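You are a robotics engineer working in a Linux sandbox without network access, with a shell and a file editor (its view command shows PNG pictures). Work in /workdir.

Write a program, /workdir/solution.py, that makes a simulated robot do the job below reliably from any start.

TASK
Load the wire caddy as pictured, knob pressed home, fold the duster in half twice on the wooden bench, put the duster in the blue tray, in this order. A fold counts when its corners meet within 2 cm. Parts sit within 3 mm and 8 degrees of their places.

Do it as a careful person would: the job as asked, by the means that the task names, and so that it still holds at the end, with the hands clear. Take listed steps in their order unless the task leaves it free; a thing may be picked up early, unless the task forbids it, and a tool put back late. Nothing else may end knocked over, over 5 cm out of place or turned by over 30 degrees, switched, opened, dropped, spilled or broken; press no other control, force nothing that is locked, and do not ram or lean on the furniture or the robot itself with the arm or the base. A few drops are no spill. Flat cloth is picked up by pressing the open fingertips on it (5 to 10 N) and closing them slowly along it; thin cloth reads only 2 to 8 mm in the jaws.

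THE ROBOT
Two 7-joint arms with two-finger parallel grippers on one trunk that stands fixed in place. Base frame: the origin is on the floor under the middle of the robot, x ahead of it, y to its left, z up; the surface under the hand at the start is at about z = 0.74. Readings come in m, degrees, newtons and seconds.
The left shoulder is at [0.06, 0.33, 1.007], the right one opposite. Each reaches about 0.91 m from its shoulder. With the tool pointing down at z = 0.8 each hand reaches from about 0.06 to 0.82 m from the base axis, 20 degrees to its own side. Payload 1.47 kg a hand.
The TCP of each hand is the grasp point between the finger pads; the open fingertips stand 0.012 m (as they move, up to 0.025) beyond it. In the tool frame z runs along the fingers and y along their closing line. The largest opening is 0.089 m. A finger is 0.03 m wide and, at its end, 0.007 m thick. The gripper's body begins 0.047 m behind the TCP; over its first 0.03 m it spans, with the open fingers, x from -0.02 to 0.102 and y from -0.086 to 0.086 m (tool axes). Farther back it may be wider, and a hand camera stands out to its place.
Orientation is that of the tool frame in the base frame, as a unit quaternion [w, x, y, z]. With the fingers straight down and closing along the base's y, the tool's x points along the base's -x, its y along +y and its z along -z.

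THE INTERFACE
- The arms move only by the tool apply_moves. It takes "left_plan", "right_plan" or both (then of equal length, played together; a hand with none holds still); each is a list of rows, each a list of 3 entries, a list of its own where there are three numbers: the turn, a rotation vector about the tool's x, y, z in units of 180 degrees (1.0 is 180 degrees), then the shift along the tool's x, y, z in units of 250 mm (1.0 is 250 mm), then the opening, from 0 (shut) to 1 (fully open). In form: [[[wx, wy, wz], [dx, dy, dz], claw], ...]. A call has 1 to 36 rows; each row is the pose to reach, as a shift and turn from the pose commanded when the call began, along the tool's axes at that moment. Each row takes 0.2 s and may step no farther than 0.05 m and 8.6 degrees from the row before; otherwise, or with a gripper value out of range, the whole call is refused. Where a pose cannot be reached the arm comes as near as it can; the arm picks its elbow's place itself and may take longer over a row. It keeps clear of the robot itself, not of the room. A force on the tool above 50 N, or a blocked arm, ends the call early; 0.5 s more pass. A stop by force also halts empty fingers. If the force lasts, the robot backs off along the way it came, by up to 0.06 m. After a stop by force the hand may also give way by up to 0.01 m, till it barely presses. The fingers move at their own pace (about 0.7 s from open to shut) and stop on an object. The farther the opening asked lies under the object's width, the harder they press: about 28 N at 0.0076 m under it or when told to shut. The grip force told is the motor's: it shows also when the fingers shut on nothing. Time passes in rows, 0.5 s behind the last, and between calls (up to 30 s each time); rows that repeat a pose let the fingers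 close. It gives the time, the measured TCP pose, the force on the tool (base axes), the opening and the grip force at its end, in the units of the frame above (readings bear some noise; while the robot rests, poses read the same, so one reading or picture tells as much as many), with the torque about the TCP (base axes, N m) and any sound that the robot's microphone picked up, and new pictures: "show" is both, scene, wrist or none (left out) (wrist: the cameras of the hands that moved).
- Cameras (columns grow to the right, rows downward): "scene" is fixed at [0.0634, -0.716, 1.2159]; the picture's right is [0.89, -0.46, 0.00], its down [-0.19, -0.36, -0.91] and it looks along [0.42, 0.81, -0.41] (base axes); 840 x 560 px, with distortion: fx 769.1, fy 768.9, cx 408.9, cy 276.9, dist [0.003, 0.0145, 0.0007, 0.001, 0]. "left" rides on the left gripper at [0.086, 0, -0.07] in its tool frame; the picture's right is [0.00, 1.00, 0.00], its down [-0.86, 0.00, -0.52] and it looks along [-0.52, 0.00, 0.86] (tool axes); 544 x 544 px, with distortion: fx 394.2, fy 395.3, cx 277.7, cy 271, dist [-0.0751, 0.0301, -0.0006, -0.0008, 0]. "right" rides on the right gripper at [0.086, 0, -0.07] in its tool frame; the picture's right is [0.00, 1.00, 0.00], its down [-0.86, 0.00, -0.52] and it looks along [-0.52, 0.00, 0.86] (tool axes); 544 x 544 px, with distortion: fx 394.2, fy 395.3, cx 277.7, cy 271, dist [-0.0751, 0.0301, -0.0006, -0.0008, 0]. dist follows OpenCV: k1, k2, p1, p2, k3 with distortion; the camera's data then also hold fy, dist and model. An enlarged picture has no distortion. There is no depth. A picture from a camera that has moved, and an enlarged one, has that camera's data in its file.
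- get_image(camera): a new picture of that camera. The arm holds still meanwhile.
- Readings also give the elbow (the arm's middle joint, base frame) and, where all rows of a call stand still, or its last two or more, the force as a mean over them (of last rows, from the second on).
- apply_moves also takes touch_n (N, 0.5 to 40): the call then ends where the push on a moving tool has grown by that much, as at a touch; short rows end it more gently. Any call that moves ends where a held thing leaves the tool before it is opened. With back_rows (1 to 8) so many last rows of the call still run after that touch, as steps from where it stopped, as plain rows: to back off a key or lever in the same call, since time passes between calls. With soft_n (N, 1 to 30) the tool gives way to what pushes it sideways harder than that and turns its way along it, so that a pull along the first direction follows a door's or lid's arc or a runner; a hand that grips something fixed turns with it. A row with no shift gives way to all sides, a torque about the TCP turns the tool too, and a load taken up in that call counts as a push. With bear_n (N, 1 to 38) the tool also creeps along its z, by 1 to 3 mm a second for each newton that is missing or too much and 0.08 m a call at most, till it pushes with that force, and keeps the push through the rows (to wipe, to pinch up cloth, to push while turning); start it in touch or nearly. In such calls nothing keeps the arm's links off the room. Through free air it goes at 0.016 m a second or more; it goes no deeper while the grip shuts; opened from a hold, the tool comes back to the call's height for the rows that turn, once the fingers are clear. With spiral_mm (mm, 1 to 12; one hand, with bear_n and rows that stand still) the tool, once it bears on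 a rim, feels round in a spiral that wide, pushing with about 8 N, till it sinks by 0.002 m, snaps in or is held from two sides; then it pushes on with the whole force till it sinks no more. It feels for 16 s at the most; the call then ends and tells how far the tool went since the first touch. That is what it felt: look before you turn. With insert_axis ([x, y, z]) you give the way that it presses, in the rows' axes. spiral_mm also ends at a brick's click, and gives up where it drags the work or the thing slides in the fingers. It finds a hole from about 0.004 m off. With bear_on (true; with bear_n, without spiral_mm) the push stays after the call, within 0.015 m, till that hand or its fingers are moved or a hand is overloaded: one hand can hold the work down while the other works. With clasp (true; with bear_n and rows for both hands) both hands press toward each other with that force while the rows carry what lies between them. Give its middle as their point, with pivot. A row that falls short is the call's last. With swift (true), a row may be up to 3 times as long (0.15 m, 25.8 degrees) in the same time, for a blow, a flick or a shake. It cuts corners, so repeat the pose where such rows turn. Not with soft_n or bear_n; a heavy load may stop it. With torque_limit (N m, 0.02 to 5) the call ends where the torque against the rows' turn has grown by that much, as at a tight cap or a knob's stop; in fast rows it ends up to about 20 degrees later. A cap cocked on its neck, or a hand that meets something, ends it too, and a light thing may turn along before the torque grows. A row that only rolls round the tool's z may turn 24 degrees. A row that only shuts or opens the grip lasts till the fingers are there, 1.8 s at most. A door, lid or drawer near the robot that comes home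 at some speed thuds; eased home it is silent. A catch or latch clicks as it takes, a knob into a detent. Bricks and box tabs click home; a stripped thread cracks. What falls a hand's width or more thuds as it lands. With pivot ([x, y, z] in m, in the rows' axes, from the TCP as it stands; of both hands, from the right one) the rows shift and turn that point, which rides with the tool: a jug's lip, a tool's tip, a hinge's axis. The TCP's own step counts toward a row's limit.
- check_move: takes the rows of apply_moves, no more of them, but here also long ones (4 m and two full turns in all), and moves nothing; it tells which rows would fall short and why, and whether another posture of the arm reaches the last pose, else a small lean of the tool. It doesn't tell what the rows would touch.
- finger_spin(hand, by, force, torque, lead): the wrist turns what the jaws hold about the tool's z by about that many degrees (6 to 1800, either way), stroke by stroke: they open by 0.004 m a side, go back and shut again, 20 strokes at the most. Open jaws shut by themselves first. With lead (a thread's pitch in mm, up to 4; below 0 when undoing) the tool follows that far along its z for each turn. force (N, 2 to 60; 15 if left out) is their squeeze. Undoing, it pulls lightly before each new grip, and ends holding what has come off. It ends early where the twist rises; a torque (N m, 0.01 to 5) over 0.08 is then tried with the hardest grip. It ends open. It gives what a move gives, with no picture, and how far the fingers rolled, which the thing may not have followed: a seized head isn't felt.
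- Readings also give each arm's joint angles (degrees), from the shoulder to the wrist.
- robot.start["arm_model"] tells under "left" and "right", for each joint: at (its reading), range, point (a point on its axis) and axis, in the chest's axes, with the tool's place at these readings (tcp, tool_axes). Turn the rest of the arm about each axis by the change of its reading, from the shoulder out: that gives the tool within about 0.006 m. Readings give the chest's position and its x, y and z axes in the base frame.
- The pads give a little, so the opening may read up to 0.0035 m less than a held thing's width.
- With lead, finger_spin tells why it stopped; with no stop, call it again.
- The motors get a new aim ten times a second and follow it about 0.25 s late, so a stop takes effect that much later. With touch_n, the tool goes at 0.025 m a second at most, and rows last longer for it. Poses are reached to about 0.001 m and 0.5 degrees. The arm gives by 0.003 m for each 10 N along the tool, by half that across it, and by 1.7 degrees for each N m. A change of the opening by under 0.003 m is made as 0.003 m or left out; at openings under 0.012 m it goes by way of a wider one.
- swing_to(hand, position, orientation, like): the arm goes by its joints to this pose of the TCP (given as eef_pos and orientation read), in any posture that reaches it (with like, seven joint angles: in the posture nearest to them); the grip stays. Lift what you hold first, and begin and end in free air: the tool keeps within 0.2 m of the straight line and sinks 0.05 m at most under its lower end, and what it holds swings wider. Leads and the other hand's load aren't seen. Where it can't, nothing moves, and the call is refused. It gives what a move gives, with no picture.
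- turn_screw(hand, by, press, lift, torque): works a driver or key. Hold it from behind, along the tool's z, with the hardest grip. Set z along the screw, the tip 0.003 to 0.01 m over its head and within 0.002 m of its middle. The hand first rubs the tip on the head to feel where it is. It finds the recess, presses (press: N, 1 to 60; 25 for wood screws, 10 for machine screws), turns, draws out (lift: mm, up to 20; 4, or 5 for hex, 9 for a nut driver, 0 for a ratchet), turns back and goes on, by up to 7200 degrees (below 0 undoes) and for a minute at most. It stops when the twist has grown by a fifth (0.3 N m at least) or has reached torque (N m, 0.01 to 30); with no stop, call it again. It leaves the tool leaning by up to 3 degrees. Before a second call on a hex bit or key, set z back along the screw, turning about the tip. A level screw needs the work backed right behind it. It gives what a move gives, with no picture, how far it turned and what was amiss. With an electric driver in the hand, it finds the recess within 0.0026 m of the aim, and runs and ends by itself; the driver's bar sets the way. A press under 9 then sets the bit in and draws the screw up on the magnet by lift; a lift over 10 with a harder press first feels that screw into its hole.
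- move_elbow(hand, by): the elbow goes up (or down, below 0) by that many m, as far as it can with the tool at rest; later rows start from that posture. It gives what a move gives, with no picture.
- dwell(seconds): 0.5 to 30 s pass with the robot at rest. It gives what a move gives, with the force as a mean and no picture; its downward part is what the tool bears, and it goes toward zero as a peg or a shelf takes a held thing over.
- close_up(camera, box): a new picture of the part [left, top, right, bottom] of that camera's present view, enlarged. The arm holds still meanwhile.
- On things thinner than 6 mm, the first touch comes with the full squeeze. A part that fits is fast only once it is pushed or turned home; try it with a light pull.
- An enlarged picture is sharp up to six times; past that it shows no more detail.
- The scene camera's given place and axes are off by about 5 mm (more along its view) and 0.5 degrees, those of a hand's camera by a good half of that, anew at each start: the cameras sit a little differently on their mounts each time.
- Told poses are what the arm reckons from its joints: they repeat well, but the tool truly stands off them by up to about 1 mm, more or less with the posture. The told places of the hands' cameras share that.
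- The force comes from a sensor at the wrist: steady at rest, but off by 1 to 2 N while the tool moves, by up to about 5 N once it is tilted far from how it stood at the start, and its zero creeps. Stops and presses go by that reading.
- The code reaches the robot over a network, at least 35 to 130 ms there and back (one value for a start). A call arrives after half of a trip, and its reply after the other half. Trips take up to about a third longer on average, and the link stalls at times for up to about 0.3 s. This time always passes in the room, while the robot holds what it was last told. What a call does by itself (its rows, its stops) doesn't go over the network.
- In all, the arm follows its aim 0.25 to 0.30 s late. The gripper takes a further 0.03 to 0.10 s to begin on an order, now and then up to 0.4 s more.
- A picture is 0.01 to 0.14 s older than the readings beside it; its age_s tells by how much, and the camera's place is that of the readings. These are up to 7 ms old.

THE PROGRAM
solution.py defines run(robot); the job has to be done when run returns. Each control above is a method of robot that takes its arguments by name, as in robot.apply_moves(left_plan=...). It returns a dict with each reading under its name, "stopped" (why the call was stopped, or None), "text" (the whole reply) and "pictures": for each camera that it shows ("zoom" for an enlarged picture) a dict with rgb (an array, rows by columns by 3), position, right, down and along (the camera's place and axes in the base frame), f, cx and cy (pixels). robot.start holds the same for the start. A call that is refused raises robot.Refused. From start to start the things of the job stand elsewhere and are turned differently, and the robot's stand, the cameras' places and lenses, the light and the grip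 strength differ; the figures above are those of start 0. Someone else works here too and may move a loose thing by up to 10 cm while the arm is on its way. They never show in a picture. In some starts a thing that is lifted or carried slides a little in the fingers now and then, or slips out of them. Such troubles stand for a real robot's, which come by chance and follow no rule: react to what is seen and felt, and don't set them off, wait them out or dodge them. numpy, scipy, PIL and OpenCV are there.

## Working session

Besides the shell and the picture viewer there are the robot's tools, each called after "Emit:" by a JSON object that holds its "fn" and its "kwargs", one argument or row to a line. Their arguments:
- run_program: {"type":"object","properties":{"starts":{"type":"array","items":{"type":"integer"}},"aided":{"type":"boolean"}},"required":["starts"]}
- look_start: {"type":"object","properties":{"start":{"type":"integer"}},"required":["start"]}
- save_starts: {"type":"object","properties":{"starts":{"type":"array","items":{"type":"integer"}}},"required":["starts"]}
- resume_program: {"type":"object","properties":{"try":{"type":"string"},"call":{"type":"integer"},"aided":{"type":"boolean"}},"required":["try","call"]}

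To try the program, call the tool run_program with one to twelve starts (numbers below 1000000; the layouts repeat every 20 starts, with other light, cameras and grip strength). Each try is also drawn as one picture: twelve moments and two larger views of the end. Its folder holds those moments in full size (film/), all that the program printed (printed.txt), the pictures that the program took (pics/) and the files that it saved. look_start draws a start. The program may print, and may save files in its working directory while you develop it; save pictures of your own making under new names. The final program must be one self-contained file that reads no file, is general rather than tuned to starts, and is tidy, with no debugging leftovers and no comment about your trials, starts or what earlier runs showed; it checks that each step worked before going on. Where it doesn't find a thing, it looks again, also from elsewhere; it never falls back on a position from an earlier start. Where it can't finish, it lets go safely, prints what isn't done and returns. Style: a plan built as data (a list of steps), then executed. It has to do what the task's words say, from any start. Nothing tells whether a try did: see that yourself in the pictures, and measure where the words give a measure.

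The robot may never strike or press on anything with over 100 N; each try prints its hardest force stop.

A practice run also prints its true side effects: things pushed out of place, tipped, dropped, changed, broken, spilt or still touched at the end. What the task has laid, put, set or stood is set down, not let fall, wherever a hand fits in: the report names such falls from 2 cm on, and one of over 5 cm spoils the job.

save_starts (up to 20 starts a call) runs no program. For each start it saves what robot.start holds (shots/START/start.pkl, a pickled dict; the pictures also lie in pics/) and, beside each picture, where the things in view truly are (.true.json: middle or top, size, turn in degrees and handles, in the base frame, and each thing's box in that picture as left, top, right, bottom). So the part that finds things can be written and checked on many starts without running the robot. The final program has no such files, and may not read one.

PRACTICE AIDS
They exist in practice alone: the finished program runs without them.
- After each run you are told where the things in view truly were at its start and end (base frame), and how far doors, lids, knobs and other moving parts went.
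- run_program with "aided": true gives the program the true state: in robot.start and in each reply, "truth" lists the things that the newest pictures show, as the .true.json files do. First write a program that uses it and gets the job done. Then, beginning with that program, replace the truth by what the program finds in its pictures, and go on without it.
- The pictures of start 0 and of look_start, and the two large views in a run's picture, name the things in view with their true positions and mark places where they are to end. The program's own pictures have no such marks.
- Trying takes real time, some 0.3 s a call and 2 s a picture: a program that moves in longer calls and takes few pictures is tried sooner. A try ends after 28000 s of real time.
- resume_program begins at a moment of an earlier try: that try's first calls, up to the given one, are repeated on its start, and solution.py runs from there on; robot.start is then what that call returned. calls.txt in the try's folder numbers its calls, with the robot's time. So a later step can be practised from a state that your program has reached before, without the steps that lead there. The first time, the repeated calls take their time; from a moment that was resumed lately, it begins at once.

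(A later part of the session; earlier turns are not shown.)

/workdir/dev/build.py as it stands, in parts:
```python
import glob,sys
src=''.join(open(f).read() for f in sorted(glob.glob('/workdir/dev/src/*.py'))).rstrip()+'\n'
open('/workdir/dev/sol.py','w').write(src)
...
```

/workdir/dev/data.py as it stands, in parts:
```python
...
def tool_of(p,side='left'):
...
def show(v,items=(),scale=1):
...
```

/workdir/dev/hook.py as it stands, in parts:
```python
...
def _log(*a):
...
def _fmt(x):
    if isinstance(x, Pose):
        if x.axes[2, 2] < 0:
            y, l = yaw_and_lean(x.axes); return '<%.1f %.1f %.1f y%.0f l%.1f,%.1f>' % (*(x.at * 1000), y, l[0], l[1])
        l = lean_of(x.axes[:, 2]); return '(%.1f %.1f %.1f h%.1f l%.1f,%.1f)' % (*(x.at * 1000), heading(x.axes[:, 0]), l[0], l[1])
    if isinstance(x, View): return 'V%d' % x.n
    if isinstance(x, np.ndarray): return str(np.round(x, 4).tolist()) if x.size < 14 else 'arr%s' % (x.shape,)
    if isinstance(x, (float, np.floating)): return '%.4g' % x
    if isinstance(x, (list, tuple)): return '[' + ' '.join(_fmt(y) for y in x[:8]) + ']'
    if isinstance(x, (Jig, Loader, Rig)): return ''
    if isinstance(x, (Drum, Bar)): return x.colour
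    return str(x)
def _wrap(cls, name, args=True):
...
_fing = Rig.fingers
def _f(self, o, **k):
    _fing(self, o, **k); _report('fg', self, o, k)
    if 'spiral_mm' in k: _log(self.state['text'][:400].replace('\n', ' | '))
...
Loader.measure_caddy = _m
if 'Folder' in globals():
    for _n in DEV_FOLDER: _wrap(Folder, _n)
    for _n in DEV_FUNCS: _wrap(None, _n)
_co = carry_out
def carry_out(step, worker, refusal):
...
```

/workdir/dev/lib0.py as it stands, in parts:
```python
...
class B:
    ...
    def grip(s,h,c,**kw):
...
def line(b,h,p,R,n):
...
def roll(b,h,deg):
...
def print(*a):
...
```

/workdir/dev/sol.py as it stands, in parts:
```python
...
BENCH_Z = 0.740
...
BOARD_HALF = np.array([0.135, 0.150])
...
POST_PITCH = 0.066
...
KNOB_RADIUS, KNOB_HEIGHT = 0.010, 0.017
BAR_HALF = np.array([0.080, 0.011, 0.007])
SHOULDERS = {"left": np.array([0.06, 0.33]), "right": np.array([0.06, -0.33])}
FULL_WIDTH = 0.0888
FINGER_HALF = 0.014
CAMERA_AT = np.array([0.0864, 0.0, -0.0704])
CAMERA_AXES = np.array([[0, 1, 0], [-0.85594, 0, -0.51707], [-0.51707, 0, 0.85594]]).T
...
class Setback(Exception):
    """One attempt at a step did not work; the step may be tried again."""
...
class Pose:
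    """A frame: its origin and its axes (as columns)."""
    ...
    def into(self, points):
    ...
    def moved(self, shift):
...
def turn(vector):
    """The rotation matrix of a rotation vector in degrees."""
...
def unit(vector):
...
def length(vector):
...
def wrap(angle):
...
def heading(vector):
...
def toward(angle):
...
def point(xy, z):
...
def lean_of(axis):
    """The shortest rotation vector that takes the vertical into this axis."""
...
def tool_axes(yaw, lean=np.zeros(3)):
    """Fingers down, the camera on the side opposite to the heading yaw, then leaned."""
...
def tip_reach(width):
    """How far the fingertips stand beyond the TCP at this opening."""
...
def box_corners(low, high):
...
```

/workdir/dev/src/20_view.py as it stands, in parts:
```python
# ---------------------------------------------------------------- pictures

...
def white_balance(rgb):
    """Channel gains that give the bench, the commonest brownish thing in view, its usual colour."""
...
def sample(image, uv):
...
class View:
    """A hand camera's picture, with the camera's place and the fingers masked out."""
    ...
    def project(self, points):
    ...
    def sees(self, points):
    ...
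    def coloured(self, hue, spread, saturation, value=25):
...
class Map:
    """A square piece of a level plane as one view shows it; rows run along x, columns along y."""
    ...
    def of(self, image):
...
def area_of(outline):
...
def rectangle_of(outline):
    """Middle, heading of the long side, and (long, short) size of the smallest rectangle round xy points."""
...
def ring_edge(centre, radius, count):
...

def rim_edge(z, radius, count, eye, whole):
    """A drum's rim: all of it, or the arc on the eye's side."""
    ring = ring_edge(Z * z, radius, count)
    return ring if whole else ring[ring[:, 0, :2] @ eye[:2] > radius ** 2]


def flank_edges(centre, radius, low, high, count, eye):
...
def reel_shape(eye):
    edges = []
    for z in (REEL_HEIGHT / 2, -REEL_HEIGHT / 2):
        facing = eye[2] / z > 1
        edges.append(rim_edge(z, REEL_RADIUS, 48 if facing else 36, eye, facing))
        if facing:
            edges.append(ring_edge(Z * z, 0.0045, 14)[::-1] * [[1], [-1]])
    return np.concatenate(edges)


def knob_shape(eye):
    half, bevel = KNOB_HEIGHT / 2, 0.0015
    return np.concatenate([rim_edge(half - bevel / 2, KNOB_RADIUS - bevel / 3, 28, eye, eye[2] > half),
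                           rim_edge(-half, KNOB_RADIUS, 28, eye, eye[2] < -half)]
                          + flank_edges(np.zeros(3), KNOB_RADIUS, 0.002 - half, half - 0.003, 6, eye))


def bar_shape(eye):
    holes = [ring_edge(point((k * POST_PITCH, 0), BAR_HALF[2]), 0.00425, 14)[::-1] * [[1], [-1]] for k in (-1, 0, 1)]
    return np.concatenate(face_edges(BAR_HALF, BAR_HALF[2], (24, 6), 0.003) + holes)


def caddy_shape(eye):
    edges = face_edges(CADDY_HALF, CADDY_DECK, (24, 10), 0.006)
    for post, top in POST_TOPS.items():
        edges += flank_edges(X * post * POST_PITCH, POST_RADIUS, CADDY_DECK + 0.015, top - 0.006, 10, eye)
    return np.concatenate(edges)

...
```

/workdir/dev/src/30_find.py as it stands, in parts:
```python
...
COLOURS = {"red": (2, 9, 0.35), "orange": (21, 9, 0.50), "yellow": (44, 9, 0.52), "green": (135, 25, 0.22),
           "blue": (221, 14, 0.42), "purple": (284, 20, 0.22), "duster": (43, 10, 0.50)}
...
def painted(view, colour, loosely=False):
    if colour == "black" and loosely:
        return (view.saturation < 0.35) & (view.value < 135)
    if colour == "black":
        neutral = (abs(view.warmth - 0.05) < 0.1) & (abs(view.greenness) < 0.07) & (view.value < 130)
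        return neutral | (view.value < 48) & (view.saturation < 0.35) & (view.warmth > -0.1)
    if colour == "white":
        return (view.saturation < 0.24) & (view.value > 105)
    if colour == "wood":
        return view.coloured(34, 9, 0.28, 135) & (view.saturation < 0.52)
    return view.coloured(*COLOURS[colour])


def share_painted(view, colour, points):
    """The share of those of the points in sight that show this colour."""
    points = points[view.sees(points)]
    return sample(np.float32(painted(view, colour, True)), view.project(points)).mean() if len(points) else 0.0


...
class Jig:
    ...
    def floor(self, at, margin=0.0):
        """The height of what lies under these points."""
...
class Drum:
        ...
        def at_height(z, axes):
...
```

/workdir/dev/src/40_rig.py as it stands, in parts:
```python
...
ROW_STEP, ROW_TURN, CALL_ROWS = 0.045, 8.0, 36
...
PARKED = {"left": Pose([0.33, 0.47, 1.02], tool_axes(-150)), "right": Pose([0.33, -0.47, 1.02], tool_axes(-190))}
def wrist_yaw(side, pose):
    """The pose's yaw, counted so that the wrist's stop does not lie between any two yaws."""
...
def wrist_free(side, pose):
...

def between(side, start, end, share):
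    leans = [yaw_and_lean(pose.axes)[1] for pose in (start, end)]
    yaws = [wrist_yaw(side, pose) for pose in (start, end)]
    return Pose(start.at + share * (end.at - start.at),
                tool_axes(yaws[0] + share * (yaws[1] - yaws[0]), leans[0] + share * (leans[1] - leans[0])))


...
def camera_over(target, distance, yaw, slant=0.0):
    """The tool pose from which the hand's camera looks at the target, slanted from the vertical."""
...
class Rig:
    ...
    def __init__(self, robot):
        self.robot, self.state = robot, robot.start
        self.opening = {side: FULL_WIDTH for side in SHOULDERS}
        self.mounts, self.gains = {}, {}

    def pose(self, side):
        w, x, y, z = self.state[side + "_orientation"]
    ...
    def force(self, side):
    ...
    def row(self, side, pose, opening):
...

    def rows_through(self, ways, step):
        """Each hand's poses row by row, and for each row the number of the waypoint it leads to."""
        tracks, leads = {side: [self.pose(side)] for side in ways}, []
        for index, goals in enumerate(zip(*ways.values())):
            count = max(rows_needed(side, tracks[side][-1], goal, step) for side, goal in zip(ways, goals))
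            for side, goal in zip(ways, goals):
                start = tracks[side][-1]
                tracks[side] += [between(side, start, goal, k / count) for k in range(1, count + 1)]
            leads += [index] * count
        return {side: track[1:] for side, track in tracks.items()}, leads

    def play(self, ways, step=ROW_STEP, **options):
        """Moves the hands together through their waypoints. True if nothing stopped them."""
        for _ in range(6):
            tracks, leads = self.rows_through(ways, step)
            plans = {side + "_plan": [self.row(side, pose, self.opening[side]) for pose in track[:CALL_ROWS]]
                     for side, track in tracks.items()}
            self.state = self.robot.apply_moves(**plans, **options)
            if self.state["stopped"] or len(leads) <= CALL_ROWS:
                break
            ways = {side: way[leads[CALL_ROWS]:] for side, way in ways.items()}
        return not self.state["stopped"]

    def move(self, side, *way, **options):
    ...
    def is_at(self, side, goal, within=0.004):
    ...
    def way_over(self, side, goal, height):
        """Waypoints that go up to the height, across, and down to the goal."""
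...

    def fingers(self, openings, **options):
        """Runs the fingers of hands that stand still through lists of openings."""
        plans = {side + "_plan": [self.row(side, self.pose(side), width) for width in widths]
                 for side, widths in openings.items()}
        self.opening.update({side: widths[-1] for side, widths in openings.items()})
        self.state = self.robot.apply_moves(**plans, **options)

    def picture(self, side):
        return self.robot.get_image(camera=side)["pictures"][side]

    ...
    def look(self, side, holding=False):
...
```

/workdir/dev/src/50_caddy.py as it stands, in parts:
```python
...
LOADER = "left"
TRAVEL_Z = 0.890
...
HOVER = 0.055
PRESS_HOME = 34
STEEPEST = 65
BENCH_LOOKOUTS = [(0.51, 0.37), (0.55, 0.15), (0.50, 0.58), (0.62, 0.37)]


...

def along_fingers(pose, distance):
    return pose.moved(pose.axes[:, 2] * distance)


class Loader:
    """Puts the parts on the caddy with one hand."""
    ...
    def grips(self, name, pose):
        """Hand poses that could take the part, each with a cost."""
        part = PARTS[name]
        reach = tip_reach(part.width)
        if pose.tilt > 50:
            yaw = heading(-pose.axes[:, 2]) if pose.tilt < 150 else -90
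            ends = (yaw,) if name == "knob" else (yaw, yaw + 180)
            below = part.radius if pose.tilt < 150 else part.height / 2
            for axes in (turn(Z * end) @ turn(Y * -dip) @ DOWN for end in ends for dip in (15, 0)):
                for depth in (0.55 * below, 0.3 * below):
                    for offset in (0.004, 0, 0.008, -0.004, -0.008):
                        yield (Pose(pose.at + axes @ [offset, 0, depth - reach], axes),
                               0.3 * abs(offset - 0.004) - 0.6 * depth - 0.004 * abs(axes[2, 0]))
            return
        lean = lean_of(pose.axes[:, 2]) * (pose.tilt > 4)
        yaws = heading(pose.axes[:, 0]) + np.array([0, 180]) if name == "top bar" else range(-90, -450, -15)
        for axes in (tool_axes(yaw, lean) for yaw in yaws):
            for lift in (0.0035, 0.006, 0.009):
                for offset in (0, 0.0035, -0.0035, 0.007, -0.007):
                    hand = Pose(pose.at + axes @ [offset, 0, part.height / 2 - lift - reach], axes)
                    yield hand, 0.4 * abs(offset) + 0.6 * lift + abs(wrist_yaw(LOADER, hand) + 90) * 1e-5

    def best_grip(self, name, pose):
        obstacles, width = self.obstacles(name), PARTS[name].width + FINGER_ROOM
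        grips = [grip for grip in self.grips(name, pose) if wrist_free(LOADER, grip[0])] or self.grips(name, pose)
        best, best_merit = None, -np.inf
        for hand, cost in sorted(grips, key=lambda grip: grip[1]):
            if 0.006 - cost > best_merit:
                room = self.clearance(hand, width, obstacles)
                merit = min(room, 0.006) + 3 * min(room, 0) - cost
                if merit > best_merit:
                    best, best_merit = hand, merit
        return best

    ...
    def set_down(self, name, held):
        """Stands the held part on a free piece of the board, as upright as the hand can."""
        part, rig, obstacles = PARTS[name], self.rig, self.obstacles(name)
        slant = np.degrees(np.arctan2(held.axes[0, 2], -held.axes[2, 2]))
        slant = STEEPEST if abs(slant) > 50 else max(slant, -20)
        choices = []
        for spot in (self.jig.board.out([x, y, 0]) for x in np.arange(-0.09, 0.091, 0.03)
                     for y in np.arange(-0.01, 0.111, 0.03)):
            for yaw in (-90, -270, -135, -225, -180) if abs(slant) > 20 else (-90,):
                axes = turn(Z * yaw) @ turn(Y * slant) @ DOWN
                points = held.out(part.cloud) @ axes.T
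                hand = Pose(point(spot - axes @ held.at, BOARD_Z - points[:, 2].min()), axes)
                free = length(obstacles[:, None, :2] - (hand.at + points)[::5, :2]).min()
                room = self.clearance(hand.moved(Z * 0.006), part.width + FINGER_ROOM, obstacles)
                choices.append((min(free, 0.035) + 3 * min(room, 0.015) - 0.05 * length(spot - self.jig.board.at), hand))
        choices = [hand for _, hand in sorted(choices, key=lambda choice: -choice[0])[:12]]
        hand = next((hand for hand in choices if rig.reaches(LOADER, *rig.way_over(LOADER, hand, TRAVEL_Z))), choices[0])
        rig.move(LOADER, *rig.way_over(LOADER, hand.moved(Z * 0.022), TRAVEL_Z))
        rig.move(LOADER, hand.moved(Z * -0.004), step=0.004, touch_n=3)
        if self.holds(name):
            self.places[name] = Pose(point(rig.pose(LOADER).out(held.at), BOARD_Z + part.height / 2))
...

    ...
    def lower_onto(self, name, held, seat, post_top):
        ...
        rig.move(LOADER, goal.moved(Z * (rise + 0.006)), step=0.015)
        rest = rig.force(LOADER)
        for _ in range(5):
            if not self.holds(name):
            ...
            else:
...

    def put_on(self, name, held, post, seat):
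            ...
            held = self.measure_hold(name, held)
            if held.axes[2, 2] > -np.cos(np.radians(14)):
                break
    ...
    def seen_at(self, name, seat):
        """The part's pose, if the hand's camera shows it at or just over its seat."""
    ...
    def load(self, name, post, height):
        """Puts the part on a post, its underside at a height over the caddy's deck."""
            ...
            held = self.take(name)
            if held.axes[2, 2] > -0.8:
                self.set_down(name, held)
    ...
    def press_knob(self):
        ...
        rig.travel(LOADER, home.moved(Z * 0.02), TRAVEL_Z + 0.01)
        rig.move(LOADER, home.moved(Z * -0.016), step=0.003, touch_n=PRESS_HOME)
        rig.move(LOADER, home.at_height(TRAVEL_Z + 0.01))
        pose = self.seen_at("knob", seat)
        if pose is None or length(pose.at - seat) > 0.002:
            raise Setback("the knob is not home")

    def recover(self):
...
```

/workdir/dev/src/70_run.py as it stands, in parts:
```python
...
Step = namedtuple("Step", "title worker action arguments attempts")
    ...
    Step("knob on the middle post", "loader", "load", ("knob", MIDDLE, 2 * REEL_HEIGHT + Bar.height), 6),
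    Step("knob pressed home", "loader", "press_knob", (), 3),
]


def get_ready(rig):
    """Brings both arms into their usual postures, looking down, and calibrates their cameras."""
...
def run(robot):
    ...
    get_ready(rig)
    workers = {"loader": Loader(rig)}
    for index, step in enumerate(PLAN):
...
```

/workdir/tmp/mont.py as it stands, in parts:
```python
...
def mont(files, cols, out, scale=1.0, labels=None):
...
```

View /workdir/tmp/a.png

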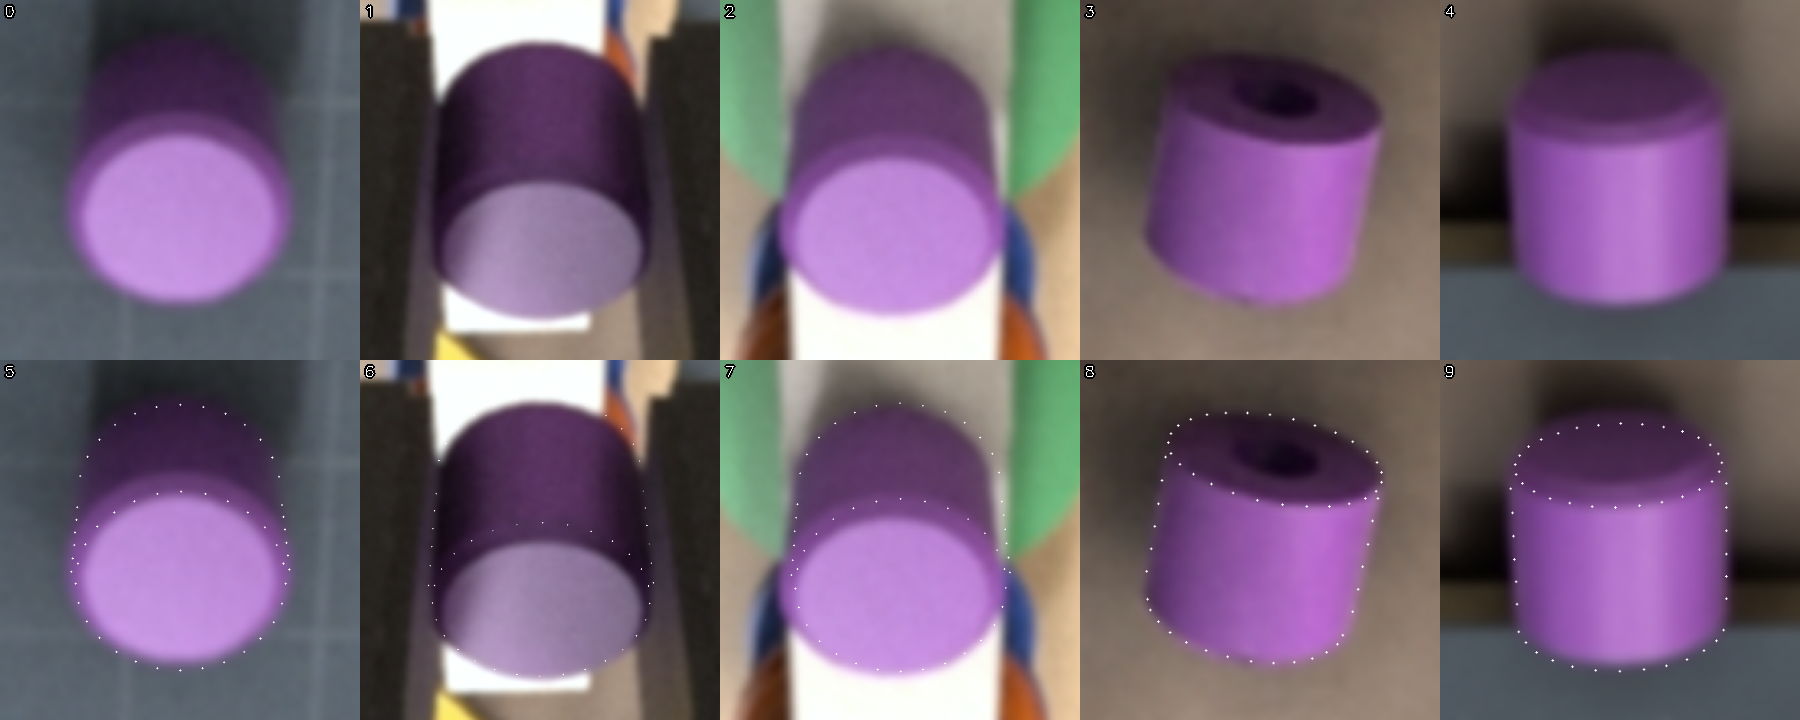

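```bash
cd /workdir/dev && python3 - <<'EOF'
s=open('src/20_view.py').read()
a=s.index('def knob_shape'); b=s.index('def bar_shape')
s=s[:a]+'''def knob_shape(eye):
    half, bevel = KNOB_HEIGHT / 2, 0.0014
    edges = flank_edges(np.zeros(3), KNOB_RADIUS, 0.002 - half, half - 0.003, 6, eye)
    edges.append(rim_edge(-half, KNOB_RADIUS, 28, eye, eye[2] < -half))
    flat = ring_edge(Z * half, KNOB_RADIUS - bevel, 28)
    if unit(eye)[2] > 0.6:
        edges.append(flat)
    elif eye[2] > half:
        edges += [flat[flat[:, 0, :2] @ eye[:2] < 0], rim_edge(half - bevel, KNOB_RADIUS, 28, eye, False)]
    else:
        edges.append(rim_edge(half - bevel, KNOB_RADIUS, 28, eye, False))
    if unit(eye)[2] < -0.3:
        edges.append(hole_edge(Z * -half, 0.0038))
    return np.concatenate(edges)


'''+s[b:]
s=s.replace('''def rim_edge(''','''def hole_edge(centre, radius):
    return ring_edge(centre, radius, 14) * [[1], [-1]]


def rim_edge(''')
s=s.replace("ring_edge(Z * z, 0.0045, 14)[::-1] * [[1], [-1]]","hole_edge(Z * z, 0.0045)")
s=s.replace("ring_edge(point((k * POST_PITCH, 0), BAR_HALF[2]), 0.00425, 14)[::-1] * [[1], [-1]]","hole_edge(point((k * POST_PITCH, 0), BAR_HALF[2]), 0.0044)")
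open('src/20_view.py','w').write(s)

s=open('src/30_find.py').read()
s=s.replace("(view.saturation < 0.35) & (view.value < 135)\n    if colour == \"black\":","(view.saturation < 0.35) & (view.value < 190)\n    if colour == \"black\":")
s=s.replace("    return view.coloured(*COLOURS[colour])","    hue, spread, saturation = COLOURS[colour]\n    return view.coloured(hue, 1.3 * spread, 0.55 * saturation, 12) if loosely else view.coloured(hue, spread, saturation)")
open('src/30_find.py','w').write(s)

s=open('src/40_rig.py').read()
s=s.replace('''def between(''','''def strain(side, pose):
    """How far the wrist would lie too near to the shoulder or too far from it."""
    span = length(along_fingers(pose, -0.26).at - point(SHOULDERS[side], 1.007))
    return max(0.0, 0.205 - span, span - 0.705)


def along_fingers(pose, distance):
    return pose.moved(pose.axes[:, 2] * distance)


def between(''')
s=s.replace('''            self.state = self.robot.apply_moves(**plans, **options)
            if self.state["stopped"]''','''            self.apply(plans, options)
            if self.state["stopped"]''')
s=s.replace('''        self.state = self.robot.apply_moves(**plans, **options)

    def picture''','''        self.apply(plans, options)

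    def picture''')
s=s.replace('''    def rows_through(''','''    def apply(self, plans, options):
        self.state = self.robot.apply_moves(**plans, **options)
        self.sounds += str(self.state.get("heard", ""))

    def rows_through(''')
s=s.replace("        self.mounts, self.gains = {}, {}\n","        self.mounts, self.gains = {}, {}\n        self.sounds = \"\"\n")
open('src/40_rig.py','w').write(s)

s=open('src/50_caddy.py').read()
s=s.replace('''def along_fingers(pose, distance):
    return pose.moved(pose.axes[:, 2] * distance)


''','')
a=s.index("        lean = lean_of(pose.axes[:, 2]) * (pose.tilt > 4)"); b=s.index("    def best_grip")
s=s[:a]+'''        lean = lean_of(pose.axes[:, 2]) * (pose.tilt > 5)
        yaws = heading(pose.axes[:, 0]) + np.array([0, 180]) if name == "top bar" else range(-90, -450, -15)
        stances = [(tool_axes(yaw, lean), 0) for yaw in yaws]
        if pose.tilt > 12:
            stances += [(tool_axes(heading(lean) + way + skew), 0.004 + 0.001 * (way < 0))
                        for way in (90, -90) for skew in (0, 8, -8)]
        for axes, cost in stances:
            for lift in (0.0035, 0.006, 0.009):
                for offset in (0, 0.0035, -0.0035, 0.007, -0.007):
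                    hand = Pose(pose.at + axes @ [offset, 0, part.height / 2 - lift - reach], axes)
                    yield hand, cost + 0.4 * abs(offset) + 0.6 * lift + abs(wrist_yaw(LOADER, hand) + 90) * 1e-5

'''+s[b:]
s=s.replace('''        grips = [grip for grip in self.grips(name, pose) if wrist_free(LOADER, grip[0])] or self.grips(name, pose)
''','''        grips = [(hand, cost + 0.05 * (not wrist_free(LOADER, hand))
                  + max(strain(LOADER, hand), strain(LOADER, along_fingers(hand, -HOVER))))
                 for hand, cost in self.grips(name, pose)]
''')
s=s.replace("if abs(slant) > 20 else (-90,)","if abs(slant) > 10 else (-90,)")
s=s.replace("if held.axes[2, 2] > -np.cos(np.radians(14)):","if held.tilt < 180 - ASKEW:").replace("if held.axes[2, 2] > -0.8:","if held.tilt < 180 - ASKEW:")
s=s.replace("STEEPEST = 65\n","STEEPEST = 65\nASKEW = 13\n")
s=s.replace('''        rig.move(LOADER, home.moved(Z * -0.016), step=0.003, touch_n=PRESS_HOME)
        rig.move(LOADER, home.at_height(TRAVEL_Z + 0.01))
        pose = self.seen_at("knob", seat)
        if pose is None or length(pose.at - seat) > 0.002:
            raise Setback("the knob is not home")
''','''        for depth in (0.016, 0.020):
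            rig.move(LOADER, home.moved(Z * -depth), step=0.003, touch_n=PRESS_HOME)
            rig.move(LOADER, home.moved(Z * (0.02 + depth)), step=0.02)
            if rig.sounds:
                break
        pose = self.seen_at("knob", seat)
        if pose is None or length(pose.at - seat) > 0.0025:
            raise Setback("the knob is not home")
''')
s=s.replace('''        rest = rig.force(LOADER)
''','''        rest, rig.sounds = rig.force(LOADER), ""
''').replace("if rig.sounds:","if \"snap\" in rig.sounds or \"click\" in rig.sounds:")
open('src/50_caddy.py','w').write(s)
EOF
cat > src/60_duster.py <<'EOF'
# ---------------------------------------------------------------- finding the duster and the tray

DUSTER_SIDE = 0.262
LAYER = 0.005
TRAY_SIDE, TRAY_FLOOR, TRAY_RIM = 0.215, 0.744, 0.765
SPACING = 0.002

Corner = namedtuple("Corner", "index at ahead behind flaw")


def square_to(angle):
    """The heading nearest to straight ahead among those square or parallel to this one."""
    return wrap(4 * angle) / 4


class Cloth:
    """The duster's outline on the bench, anticlockwise and evenly spaced, and the rectangle round it."""

    def __init__(self, outline):
        if cv2.contourArea(np.float32(outline), True) < 0:
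            outline = outline[::-1]
        outline = ndimage.gaussian_filter1d(outline, 1.5, axis=0, mode="wrap")
        along = np.r_[0, np.cumsum(length(np.roll(outline, -1, 0) - outline))]
        stations = np.arange(0, along[-1], SPACING)
        self.outline = np.stack([np.interp(stations, along[:-1], outline[:, k], period=along[-1]) for k in (0, 1)]
                                + [0 * stations], 1)
        self.area = area_of(outline)
        middle, angle, _ = rectangle_of(outline)
        self.frame = Pose(point(middle, 0), turn(Z * square_to(angle)))
        self.size = np.ptp(self.frame.into(self.outline), axis=0)[:2]

    def corner(self, far, left):
        """The outline's outermost point toward one corner of the rectangle; far and left are 1 or -1."""
        return self.outline[(self.frame.into(self.outline) @ [far, left, 0]).argmax()]

    def rim(self, outward, beside):
        """The outline's outermost point in a direction, on the line through a point."""
        abreast = self.outline[abs((self.outline - beside) @ np.cross(Z, outward)) < 0.012]
        reach = (abreast - beside) @ outward
        return point(beside, 0) + outward * np.median(reach[reach > reach.max() - 0.01])

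    def sides(self):
        """The widths at both ends along x, then those along y."""
        widths = []
        for way, other, extent in ((0, 1, self.size[1]), (1, 0, self.size[0])):
            outward = self.frame.axes[:, way]
            for end in (1, -1):
                beside = self.frame.at + self.frame.axes[:, other] * end * max(extent / 2 - 0.025, 0)
                widths.append((self.rim(outward, beside) - self.rim(-outward, beside)) @ outward)
        return np.reshape(widths, (2, 2))

    def is_block(self, size, slack):
        """Whether it lies as a full rectangle of this size along x and y."""
        gaps = [length(self.corner(*signs) - self.frame.out(point(self.size / 2 * signs, 0)))
                for signs in ((1, 1), (1, -1), (-1, 1), (-1, -1))]
        return np.all(abs(self.sides().T - size) < slack) and np.all(self.size < np.add(size, 2 * slack)) and max(gaps) < 0.022

    def corners(self):
        """Points of the outline that could be the cloth's own corners: sharp and about square."""
        count = len(self.outline)
        ahead, behind = (unit(np.roll(self.outline, -way * 12, 0) - self.outline) for way in (1, -1))
        angles = np.degrees(np.arctan2(np.cross(ahead, behind)[:, 2], (ahead * behind).sum(1))) % 360
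        found = []
        for index in np.flatnonzero((angles < 128) & (angles == ndimage.minimum_filter1d(angles, 17, mode="wrap"))):
            arms = [self.outline[(index + way * np.arange(4, 15)) % count] for way in (1, -1)]
            ways = [unit(arm[-3:].mean(0) - arm[:3].mean(0)) for arm in arms]
            angle = np.degrees(np.arccos(ways[0] @ ways[1]))
            if 25 < angle < 140:
                meet = np.linalg.solve(np.stack([ways[0], -ways[1]], 1)[:2], (arms[1].mean(0) - arms[0].mean(0))[:2])
                blunt = length(arms[0].mean(0) + meet[0] * ways[0] - self.outline[index])
                found.append(Corner(index, self.outline[index], *ways, abs(angle - 90) / 20 + blunt / 0.002))
        return found

    def hems(self):
        """Pairs of corners with one whole side of the cloth between them, the likeliest first."""
        pairs = []
        for first in self.corners():
            for second in self.corners():
                along = (second.index - first.index) % len(self.outline) * SPACING
                chord = second.at - first.at
                if 0.21 < along < 0.30 and 0.15 < length(chord) < DUSTER_SIDE + 0.012:
                    flaw = first.flaw + second.flaw + abs(along - DUSTER_SIDE) / 0.012
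                    pairs.append((flaw + 2 * abs(unit(chord)[0]) + (chord[1] < 0), first, second))
        return sorted(pairs, key=lambda pair: pair[0])

    def shows_in(self, view, near, z):
        """Whether the view shows the outline round a point where it was."""
        inward = np.cross(Z, unit(np.roll(self.outline, -3, 0) - np.roll(self.outline, 3, 0)))
        close = length(self.outline[:, :2] - near[:2]) < 0.045
        inside, outside = (self.outline[close] + way * 0.008 * inward[close] + Z * z for way in (1, -1))
        return share_painted(view, "duster", inside) > 0.7 and share_painted(view, "duster", outside, False) < 0.35


def find_cloth(view, middle, z):
    """The duster as the view shows it at height z, and whether all of it is in the picture."""
    plan = Map(view, middle, 0.36, z, 0.001)
    patches = plan.patches(plan.of(painted(view, "duster")) > 0.5, thinnest=0.004, gaps=0.004)
    if not patches or area_of(patches[0]) < 0.005:
        return None, False
    cloth = Cloth(patches[0])
    halo = cloth.outline + 0.006 * unit(cloth.outline - cloth.frame.at) + Z * z
    return cloth, view.sees(halo).mean() > 0.99


def find_tray(view, middle):
    plan = Map(view, middle, 0.36, TRAY_RIM, 0.002)
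    for outline in plan.patches(plan.of(painted(view, "blue", True)) > 0.5, thinnest=0.006, gaps=0.01)[:3]:
        centre, angle, size = rectangle_of(outline)
        if np.all(abs(size - TRAY_SIDE) < 0.018):
            return Pose(point(centre, TRAY_FLOOR), turn(Z * square_to(angle)))
    return None


# ---------------------------------------------------------------- folding

CLEAR_Z = 0.90
HALF_FOLDED = 0.129
TRAY_LOOKOUTS = [(0.0, -0.62), (0.0, -0.48), (0.0, -0.76), (0.12, -0.62), (-0.08, -0.62)]

Pinch = namedtuple("Pinch", "tilt opening bite force least")
ONE_LAYER = Pinch(tilt=4, opening=0.040, bite=0.028, force=7, least=0.002)
TWO_LAYERS = Pinch(tilt=18, opening=0.042, bite=0.032, force=8, least=0.0075)
FOUR_LAYERS = Pinch(tilt=28, opening=0.058, bite=0.040, force=9, least=0.0095)


def by_tips(tips, yaw, pointing=X, tilt=0.0, width=0.008):
    """The hand's pose with its fingertips at a point, the fingers tilted toward a direction."""
    return along_fingers(Pose(tips, tool_axes(yaw, np.cross(pointing, Z) * tilt)), -tip_reach(width))


def tips_of(hand):
    return along_fingers(hand, tip_reach(0.008)).at


def pinch_pose(edge, inward, yaw, pinch):
    """The inner finger over the cloth, the outer one just over the bench beyond its edge."""
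    cos, sin = np.cos(np.radians(pinch.tilt)), np.sin(np.radians(pinch.tilt))
    height = BENCH_Z + max(0.003 + (0.007 + pinch.opening / 2) * sin, LAYER + 0.002)
    return by_tips(point(edge + inward * (pinch.bite - pinch.opening / 2 * cos), height),
                   yaw, inward, pinch.tilt, pinch.opening)


class Folder:
    """Spreads the duster, folds it and lays it in the tray."""

    def __init__(self, rig, loader):
        self.rig, self.loader = rig, loader
        self.tray, self.last_seen = None, None

    # ---- looking

    def park(self, side):
        rig = self.rig
        if not rig.is_at(side, PARKED[side], 0.03):
            rig.move(side, *rig.way_over(side, PARKED[side], CLEAR_Z + 0.04))

    def look_down(self, side, xy):
        """A view from straight above a point, the other hand out of the way."""
        self.park("left" if side == "right" else "right")
        self.rig.opening[side] = FULL_WIDTH
        self.rig.move(side, *self.rig.way_over(side, camera_over(point(xy, BENCH_Z) - X * 0.08, 0.46, -180, 10), CLEAR_Z))
        return self.rig.look(side)

    def see_tray(self):
        board = self.loader.jig.board.at[:2]
        known = [] if self.tray is None else [self.tray.at[:2]]
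        for xy in known + [board + offset for offset in TRAY_LOOKOUTS]:
            view = self.look_down("right", xy)
            self.tray = find_tray(view, xy)
            if self.tray is not None:
                return view
        raise Setback("the tray is not in sight")

    def spot(self):
        """The middle of the free bench between the board, the tray and the leaflet, within reach of both hands."""
        board = self.loader.jig.board.at
        left, right = board[1] - BOARD_HALF[0], self.tray.at[1] + 0.54 * TRAY_SIDE
        return np.array([np.clip(0.46, board[0] - 0.04, board[0] + 0.02), max((left + right) / 2, left - 0.21), 0])

    def see(self, layers=1):
        """The duster's whole outline."""
        if self.tray is None:
            self.see_tray()
        xy = self.spot() if self.last_seen is None else self.last_seen
        others = [self.spot() + Y * shift for shift in (0.0, -0.2, 0.2)]
        for _ in range(5):
            view = self.look_down("left" if xy[1] > -0.1 else "right", xy)
            cloth, whole = find_cloth(view, xy, BENCH_Z + layers * LAYER)
            if cloth is None and not others:
                break
            if whole or cloth is not None and length(cloth.frame.at[:2] - xy[:2]) < 0.02:
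                self.last_seen = cloth.frame.at
                return cloth
            xy = others.pop(0) if cloth is None else cloth.frame.at
        raise Setback("the duster is not in sight")

    # ---- handling

    def carry(self, ways, step=0.03):
        if not self.rig.play(ways, step):
            raise Setback(f"the hands were stopped ({self.rig.state['stopped']})")

    def holding(self, sides, least=ONE_LAYER.least):
        if min(self.rig.width(side) for side in sides) < least:
            raise Setback("the duster is not in the fingers")

    def pinch(self, cloth, hands, inwards, pinch, layers=1):
        """Takes the duster's edge with the hands at these poses, keeping each inner finger in its place."""
        rig = self.rig
        for side in SHOULDERS:
            if side not in hands:
                self.park(side)
        hovers = {side: hand.moved(Z * 0.06) for side, hand in hands.items()}
        rig.opening.update({side: pinch.opening for side in hands})
        self.carry({side: [rig.pose(side).at_height(max(CLEAR_Z, rig.pose(side).at[2])), hover.at_height(CLEAR_Z), hover]
                    for side, hover in hovers.items()}, ROW_STEP)
        if not all(rig.is_at(side, hover, 0.005) for side, hover in hovers.items()):
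            self.carry({side: [hover] for side, hover in hovers.items()})
        for side, hover in hovers.items():
            if not rig.is_at(side, hover, 0.008):
                raise Setback(f"the {side} hand does not reach the duster")
            if not cloth.shows_in(rig.look(side), tips_of(hover), BENCH_Z + layers * LAYER):
                raise Setback("the duster is no longer where it was")
        self.carry({side: [hand.moved(Z * 0.025)] for side, hand in hands.items()}, 0.02)
        rig.play({side: [hand] for side, hand in hands.items()}, 0.005, touch_n=pinch.force)
        widths = [pinch.opening] * 2 + list(np.linspace(pinch.opening, 0, 8)[1:]) + [0] * 2
        creep = {side: [inwards[side] * (pinch.opening - max(width, layers * LAYER)) / 2 for width in widths]
                 for side in hands}
        rig.fingers({side: widths for side in hands}, creep, bear_n=pinch.force)
        self.holding(hands, pinch.least)

    def release(self, sides, opening=0.036):
        """Opens the fingers and draws them out along their length."""
        rig = self.rig
        rig.fingers({side: [0.6 * opening, opening, opening] for side in sides})
        outs = {side: along_fingers(rig.pose(side), -0.05) for side in sides}
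        rig.play({side: [out.moved(rig.pose(side).axes[:, 2] * 0.025), out, out.at_height(max(CLEAR_Z, out.at[2]))]
                  for side, out in outs.items()}, 0.02)

    def recover(self):
        """After a setback: lowers what the hands still hold onto the bench, and lets go."""
        rig = self.rig
        shut = [side for side in SHOULDERS if rig.opening[side] == 0]
        if any(rig.width(side) > ONE_LAYER.least for side in shut):
            rig.play({side: [rig.pose(side).at_height(min(rig.pose(side).at[2], BENCH_Z + 0.055))] for side in shut}, 0.02)
        if shut:
            self.release(shut)

    # ---- spreading

    def corner_pinch(self, side, corner, hem, chord):
        """The pose to take a corner by the hem that leaves it, and the direction into the cloth there."""
        other = corner.behind if hem is corner.ahead else corner.ahead
        angle = heading(chord) + np.clip(wrap(heading(hem) - heading(chord)), -30, 30)
        middle = heading(corner.at[:2] - SHOULDERS[side]) - 180
        angle = middle + np.clip(wrap(angle - middle), -160, 160)
        inward = toward(angle + 90) * np.sign(toward(angle + 90) @ (other - hem * (other @ hem)))
        return pinch_pose(corner.at + hem * 0.024, inward, angle, ONE_LAYER), inward

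    def can_pinch(self, side, hand):
        jig = self.loader.jig
        tips = hand.out(box_corners((-FINGER_HALF, -0.03, 0), (FINGER_HALF, 0.03, 0)))
        return strain(side, hand.moved(Z * 0.06)) == 0 and jig.floor(tips).max() == BENCH_Z

    def lay_out(self, cloth, grips):
        """Lifts the duster by two corners till it hangs free, and draws it out flat on the bench."""
        self.pinch(cloth, {side: grip[0] for side, grip in grips.items()},
                   {side: grip[1] for side, grip in grips.items()}, ONE_LAYER)
        spot, hang = self.spot(), DUSTER_SIDE - 0.032

        def stretched(x, height, tilt=0):
            return {side: by_tips(spot + [x, way * 0.104, BENCH_Z + height], -180 + way * 90, -X, tilt)
                    for side, way in (("left", 1), ("right", -1))}

        near = -DUSTER_SIDE / 2
        lifted = {side: self.rig.pose(side).moved(Z * 0.08) for side in grips}
        stages = [lifted, stretched(-0.02, hang + 0.045), stretched(near, hang + 0.02)]
        self.carry({side: [stage[side] for stage in stages] for side in grips})
        self.holding(grips)
        stages = [stretched(near, hang), stretched(near + hang - 0.02, 0.03), stretched(near + hang, 0.012)]
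        self.carry({side: [stage[side] for stage in stages] for side in grips}, 0.016)
        self.last_seen = spot
        self.release(grips)

    def drag(self, cloth, corner, goal):
        """Draws the duster along the bench by one corner, with whichever hand can take it."""
        for side in sorted(SHOULDERS, key=lambda side: length(corner.at[:2] - SHOULDERS[side])):
            for hem in (corner.ahead, corner.behind):
                hand, inward = self.corner_pinch(side, corner, hem, hem)
                if self.can_pinch(side, hand):
                    self.pinch(cloth, {side: hand}, {side: inward}, ONE_LAYER)
                    start = self.rig.pose(side)
                    end = start.moved((goal - corner.at) * [1, 1, 0])
                    self.carry({side: [start.moved(Z * 0.012), end.moved(Z * 0.012), end.moved(Z * 0.004)]}, 0.02)
                    self.release([side])
                    return True
        return False

    def spread(self):
        """Gets the duster to lie flat, and gives its outline then."""
        for _ in range(6):
            cloth = self.see()
            if cloth.is_block((DUSTER_SIDE, DUSTER_SIDE), 0.012):
                return cloth
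            for _, first, second in cloth.hems()[:1]:
                ends = sorted([(first, first.ahead, second.at - first.at), (second, second.behind, first.at - second.at)],
                              key=lambda end: end[0].at[1])
                grips = {side: self.corner_pinch(side, *end) for side, end in zip(("right", "left"), ends)}
                if all(self.can_pinch(side, grip[0]) for side, grip in grips.items()):
                    self.lay_out(cloth, grips)
                else:
                    self.drag(cloth, ends[0][0], self.spot() + [0.06, -0.14, 0])
        raise Setback("the duster does not lie flat")

    # ---- folding

    def fold_over(self, cloth, edges, yaws, way, pinch, layers):
        """Takes the duster at points of one edge and lays that edge on the opposite one."""
        rig = self.rig
        goals = {side: cloth.rim(way, edge) for side, edge in edges.items()}
        self.pinch(cloth, {side: pinch_pose(edge, way, yaws[side], pinch) for side, edge in edges.items()},
                   {side: way for side in edges}, pinch, layers)
        starts = {side: tips_of(rig.pose(side)) for side in edges}

        def arc(side, shares):
            end = point(goals[side] - way * (pinch.bite + FLOP), BENCH_Z + layers * LAYER + 0.012)
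            return [by_tips(starts[side] + (end - starts[side]) * (1 - np.cos(np.pi * share)) / 2
                            + Z * 0.08 * np.sin(np.pi * share), yaws[side], way,
                            pinch.tilt - share * (pinch.tilt + LANDING_TILT)) for share in shares]

        self.carry({side: arc(side, np.arange(1, 13) / 16) for side in edges})
        self.holding(edges)
        for side in edges:
            goals[side] += way * self.edge_shift(rig.look(side), goals[side], way, layers)
        self.carry({side: arc(side, np.arange(13, 17) / 16) for side in edges}, 0.01)
        self.release(edges)

    @staticmethod
    def edge_shift(view, expected, way, layers):
        """How far the lying edge is beyond where it was expected."""
        across, along = np.arange(-0.05, 0.051, 0.005), np.arange(-0.03, 0.0301, 0.0005)
        points = point(expected, BENCH_Z + layers * LAYER) + across[:, None, None] * np.cross(Z, way) + along[:, None] * way
        uv = view.project(points)
        cloth = sample(np.float32(painted(view, "duster")), uv) > 0.5
        clear = (sample(view.free, uv) > 0.5).all(1) & cloth[:, :6].all(1) & ~cloth[:, -6:].any(1)
        return np.median(along[0] + cloth[clear].sum(1) * 0.0005) if clear.sum() > 2 else 0.0

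    def fold_once(self):
        cloth = self.spread()
        ahead, left = cloth.frame.axes[:, 0], cloth.frame.axes[:, 1]
        edges = {"left": cloth.rim(ahead, cloth.corner(1, 1) - left * 0.03),
                 "right": cloth.rim(ahead, cloth.corner(1, -1) + left * 0.03)}
        self.fold_over(cloth, edges, {"left": heading(-left), "right": heading(left)}, -ahead, ONE_LAYER, 1)
        cloth = self.see(2)
        if not cloth.is_block((HALF_FOLDED, DUSTER_SIDE), 0.012):
            raise Setback("the first fold is not even")

    def fold_twice(self):
        cloth = self.see(2)
        ahead, left = cloth.frame.axes[:, 0], cloth.frame.axes[:, 1]
        edge = cloth.rim(left, cloth.frame.at - ahead * 0.008)
        self.fold_over(cloth, {"left": edge}, {"left": heading(-ahead)}, -left, TWO_LAYERS, 2)
        cloth = self.see(3)
        if not cloth.is_block((HALF_FOLDED, HALF_FOLDED), 0.012):
            raise Setback("the second fold is not even")

    def put_in_tray(self):
        """Takes the folded duster by its open side and draws it out on the tray's floor."""
        cloth = self.see(3)
        self.see_tray()
        ahead, left = cloth.frame.axes[:, 0], cloth.frame.axes[:, 1]
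        edge = cloth.rim(-left, cloth.frame.at - ahead * 0.012)
        self.pinch(cloth, {"right": pinch_pose(edge, left, heading(-ahead), FOUR_LAYERS)}, {"right": left}, FOUR_LAYERS, 3)
        start = self.rig.pose("right")

        def over_tray(y, height):
            return by_tips(self.tray.out([-0.012, y, height]), heading(-self.tray.axes[:, 0]), self.tray.axes[:, 1],
                           FOUR_LAYERS.tilt)

        self.carry({"right": [start.moved(left * 0.03 + Z * 0.07), start.moved(left * 0.04 + Z * 0.14),
                              over_tray(0.06, 0.135)]}, 0.025)
        self.holding(["right"], FOUR_LAYERS.least / 2)
        self.carry({"right": [over_tray(0.06, 0.10), over_tray(-0.02, 0.025), over_tray(-0.035, 0.012)]}, 0.012)
        self.last_seen = self.tray.at
        self.release(["right"], 0.045)
        view = self.see_tray()
        cloth = find_cloth(view, self.tray.at, TRAY_FLOOR + 3 * LAYER)[0]
        if cloth is None or abs(self.tray.into(cloth.outline)[:, :2]).max() > TRAY_SIDE / 2:
            raise Setback("the duster does not lie in the tray")
        if not cloth.is_block((HALF_FOLDED, HALF_FOLDED), 0.012):
            raise Setback("the duster has not stayed folded")


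EOF
python3 - <<'EOF'
import os; os.chdir('/workdir/dev')
s=open('src/60_duster.py').read()
s=s.replace("HALF_FOLDED = 0.129\n","HALF_FOLDED = 0.129\nFLOP = 0.006\nLANDING_TILT = 22\n")
open('src/60_duster.py','w').write(s)
s=open('src/30_find.py').read()
s=s.replace("def share_painted(view, colour, points):","def share_painted(view, colour, points, loosely=True):").replace("painted(view, colour, True)), view.project","painted(view, colour, loosely)), view.project")
open('src/30_find.py','w').write(s)
s=open('src/40_rig.py').read()
a=s.index("    def fingers("); b=s.index("    def picture")
s=s[:a]+'''    def fingers(self, openings, shifts=None, **options):
        """Runs the fingers through lists of openings, the hands still or shifted by as many vectors."""
        shifts = shifts or {side: np.zeros((len(widths), 3)) for side, widths in openings.items()}
        plans = {side + "_plan": [self.row(side, self.pose(side).moved(shift), width)
                                  for width, shift in zip(widths, shifts[side])] for side, widths in openings.items()}
        self.opening.update({side: widths[-1] for side, widths in openings.items()})
        self.apply(plans, options)

'''+s[b:]
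open('src/40_rig.py','w').write(s)
s=open('src/70_run.py').read()
s=s.replace('''"press_knob", (), 3),
''','''"press_knob", (), 3),
    Step("duster folded once", "folder", "fold_once", (), 2),
    Step("duster folded twice", "folder", "fold_twice", (), 1),
    Step("duster in the tray", "folder", "put_in_tray", (), 1),
''').replace('''    workers = {"loader": Loader(rig)}''','''    loader = Loader(rig)
    workers = {"loader": loader, "folder": Folder(rig, loader)}''')
open('src/70_run.py','w').write(s)
s=open('hook.py').read()
s=s.replace("def _f(self, o, **k):\n    _fing(self, o, **k)","def _f(self, o, *a, **k):\n    _fing(self, o, *a, **k)")
s=s.replace('''if 'Folder' in globals():
    for _n in DEV_FOLDER: _wrap(Folder, _n)
    for _n in DEV_FUNCS: _wrap(None, _n)
''','''for _n in ('see', 'lay_out', 'drag', 'pinch', 'spot', 'fold_over', 'fold_once', 'fold_twice', 'put_in_tray', 'spread'):
    if _n != 'spot': _wrap(Folder, _n, False)
_wrap(None, 'find_tray', False); _wrap(Cloth, 'shows_in', False)
_es = Folder.edge_shift
def _e(*a): r = _es(*a); _log('edge_shift', a[1], r); return r
Folder.edge_shift = staticmethod(_e)
''')
s=s.replace("    if isinstance(x, (Jig, Loader, Rig)): return ''","    if isinstance(x, (Jig, Loader, Rig, Folder)): return ''\n    if isinstance(x, Cloth): return 'Cloth %s size %s sides %s area %.4f' % (_fmt(x.frame), np.round(x.size * 1000), np.round(x.sides().ravel() * 1000), x.area)")
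open('hook.py','w').write(s)
EOF
cat > t6.py <<'EOF'
from vw import *
np.set_printoptions(precision=3,suppress=True,linewidth=150)
ims=[]
for s in range(20):
    st=pickle.load(open(f'/workdir/shots/{s}/start.pkl','rb'))
    p=dict(st['pictures']['right'],last=st); 
    v=View(p,tool_of(p,'right'),Pose(CAMERA_AT,CAMERA_AXES),FULL_WIDTH,white_balance(p['rgb']))
    c,whole=find_cloth(v,np.array([.5,.1]),0.745)
    if c is None: print(s,None); continue
    H=c.hems()
    print(s,whole,len(c.corners()),[(round(f,1),a.at[:2],b.at[:2]) for f,a,b in H[:2]])
    im=show(v)
    for u in v.project(c.outline+Z*.745): cv2.circle(im,tuple(np.int32(u)),1,(255,0,0),-1)
    for k in c.corners(): cv2.putText(im,'%.1f'%k.flaw,tuple(np.int32(v.project(k.at+Z*.745))),0,.8,(0,0,255),2)
    if H: cv2.line(im,*[tuple(np.int32(v.project(k.at+Z*.745))) for k in H[0][1:]],(255,255,255),2)
    ims.append(im)
mont(ims,7,'/workdir/tmp/a.png',0.47)
EOF
python3 t6.py | cut -c1-150; python3 t3.py | grep knob
```

```text
0 True 4 [(np.float64(4.3), array([0.551, 0.068]), array([0.479, 0.296]))]
1 True 4 [(np.float64(4.6), array([ 0.554, -0.027]), array([0.482, 0.202]))]
2 True 5 [(np.float64(4.7), array([0.653, 0.069]), array([0.584, 0.3  ])), (np.float64(6.6), array([0.584, 0.3  ]), array([0.498, 0.096]))]
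3 True 5 [(np.float64(5.3), array([0.656, 0.02 ]), array([0.586, 0.251])), (np.float64(6.6), array([0.586, 0.251]), array([0.5  , 0.045]))]
4 True 4 [(np.float64(4.8), array([ 0.605, -0.032]), array([0.533, 0.201]))]
5 True 4 [(np.float64(7.0), array([0.579, 0.154]), array([ 0.497, -0.052])), (np.float64(7.6), array([ 0.648, -0.076]), array([0.579, 0.154]))]
6 True 4 [(np.float64(4.0), array([0.553, 0.07 ]), array([0.482, 0.303]))]
7 False 6 [(np.float64(6.5), array([0.706, 0.065]), array([0.666, 0.265])), (np.float64(8.2), array([0.666, 0.265]), array([0.551, 0.091]))]
8 True 4 [(np.float64(4.8), array([0.605, 0.067]), array([0.535, 0.302]))]
9 False 4 [(np.float64(4.3), array([ 0.604, -0.078]), array([0.532, 0.153]))]
10 False 4 [(np.float64(4.3), array([0.548, 0.045]), array([0.486, 0.283])), (np.float64(10.1), array([0.38 , 0.126]), array([0.548, 0.045]))]
11 True 4 [(np.float64(4.5), array([ 0.652, -0.077]), array([0.583, 0.154]))]
12 False 5 [(np.float64(5.6), array([0.562, 0.013]), array([0.678, 0.113])), (np.float64(6.7), array([0.591, 0.253]), array([0.5  , 0.046]))]
13 True 4 [(np.float64(5.2), array([0.606, 0.018]), array([0.538, 0.249]))]
14 False 4 [(np.float64(4.7), array([ 0.598, -0.028]), array([0.527, 0.206]))]
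15 True 5 [(np.float64(5.0), array([ 0.554, -0.079]), array([0.483, 0.153])), (np.float64(9.2), array([0.483, 0.153]), array([ 0.416, -0.084]))]
16 True 4 [(np.float64(4.6), array([ 0.549, -0.08 ]), array([0.48, 0.15])), (np.float64(9.2), array([0.48, 0.15]), array([ 0.411, -0.088]))]
17 True 5 [(np.float64(6.9), array([0.535, 0.255]), array([0.447, 0.049])), (np.float64(12.2), array([0.447, 0.049]), array([0.604, 0.022]))]
18 True 3 [(np.float64(5.3), array([0.597, 0.018]), array([0.524, 0.246])), (np.float64(9.2), array([0.428, 0.091]), array([0.597, 0.018]))]
19 True 5 [(np.float64(6.2), array([0.584, 0.301]), array([0.499, 0.094])), (np.float64(7.2), array([0.676, 0.139]), array([0.584, 0.301]))]
   knob 90 0:[-2.8 -2.2  9.5] t1 r0.55 | 3:[-1.7 -0.2  0.4] t89 r0.56 | 4:[-1.2  0.1  0.3] t89 r0.58
   knob 0 0:[1.1 0.8 0.3] t2 r0.60 | 4:[0.4 0.4 1. ] t2 r0.55
   knob 90 0:[-1.2 -2.2 -0.2] t93 r0.60 | 4:[-0.3  0.4 -0.1] t87 r0.47
   knob 90 0:[ 1.2 -6.4  1.8] t31 r0.54
   knob 0 0:[ 0.5 -3.2  3.5] t29 r0.64
   knob 0 0:[-0.5 -0.3  0.8] t1 r0.84 | 3:[-1.  -0.2  1.8] t2 r0.64 | 4:[0.4 0.5 2.1] t0 r0.76
   knob 90 0:[-2.5  0.6  1.7] t14 r0.56
```

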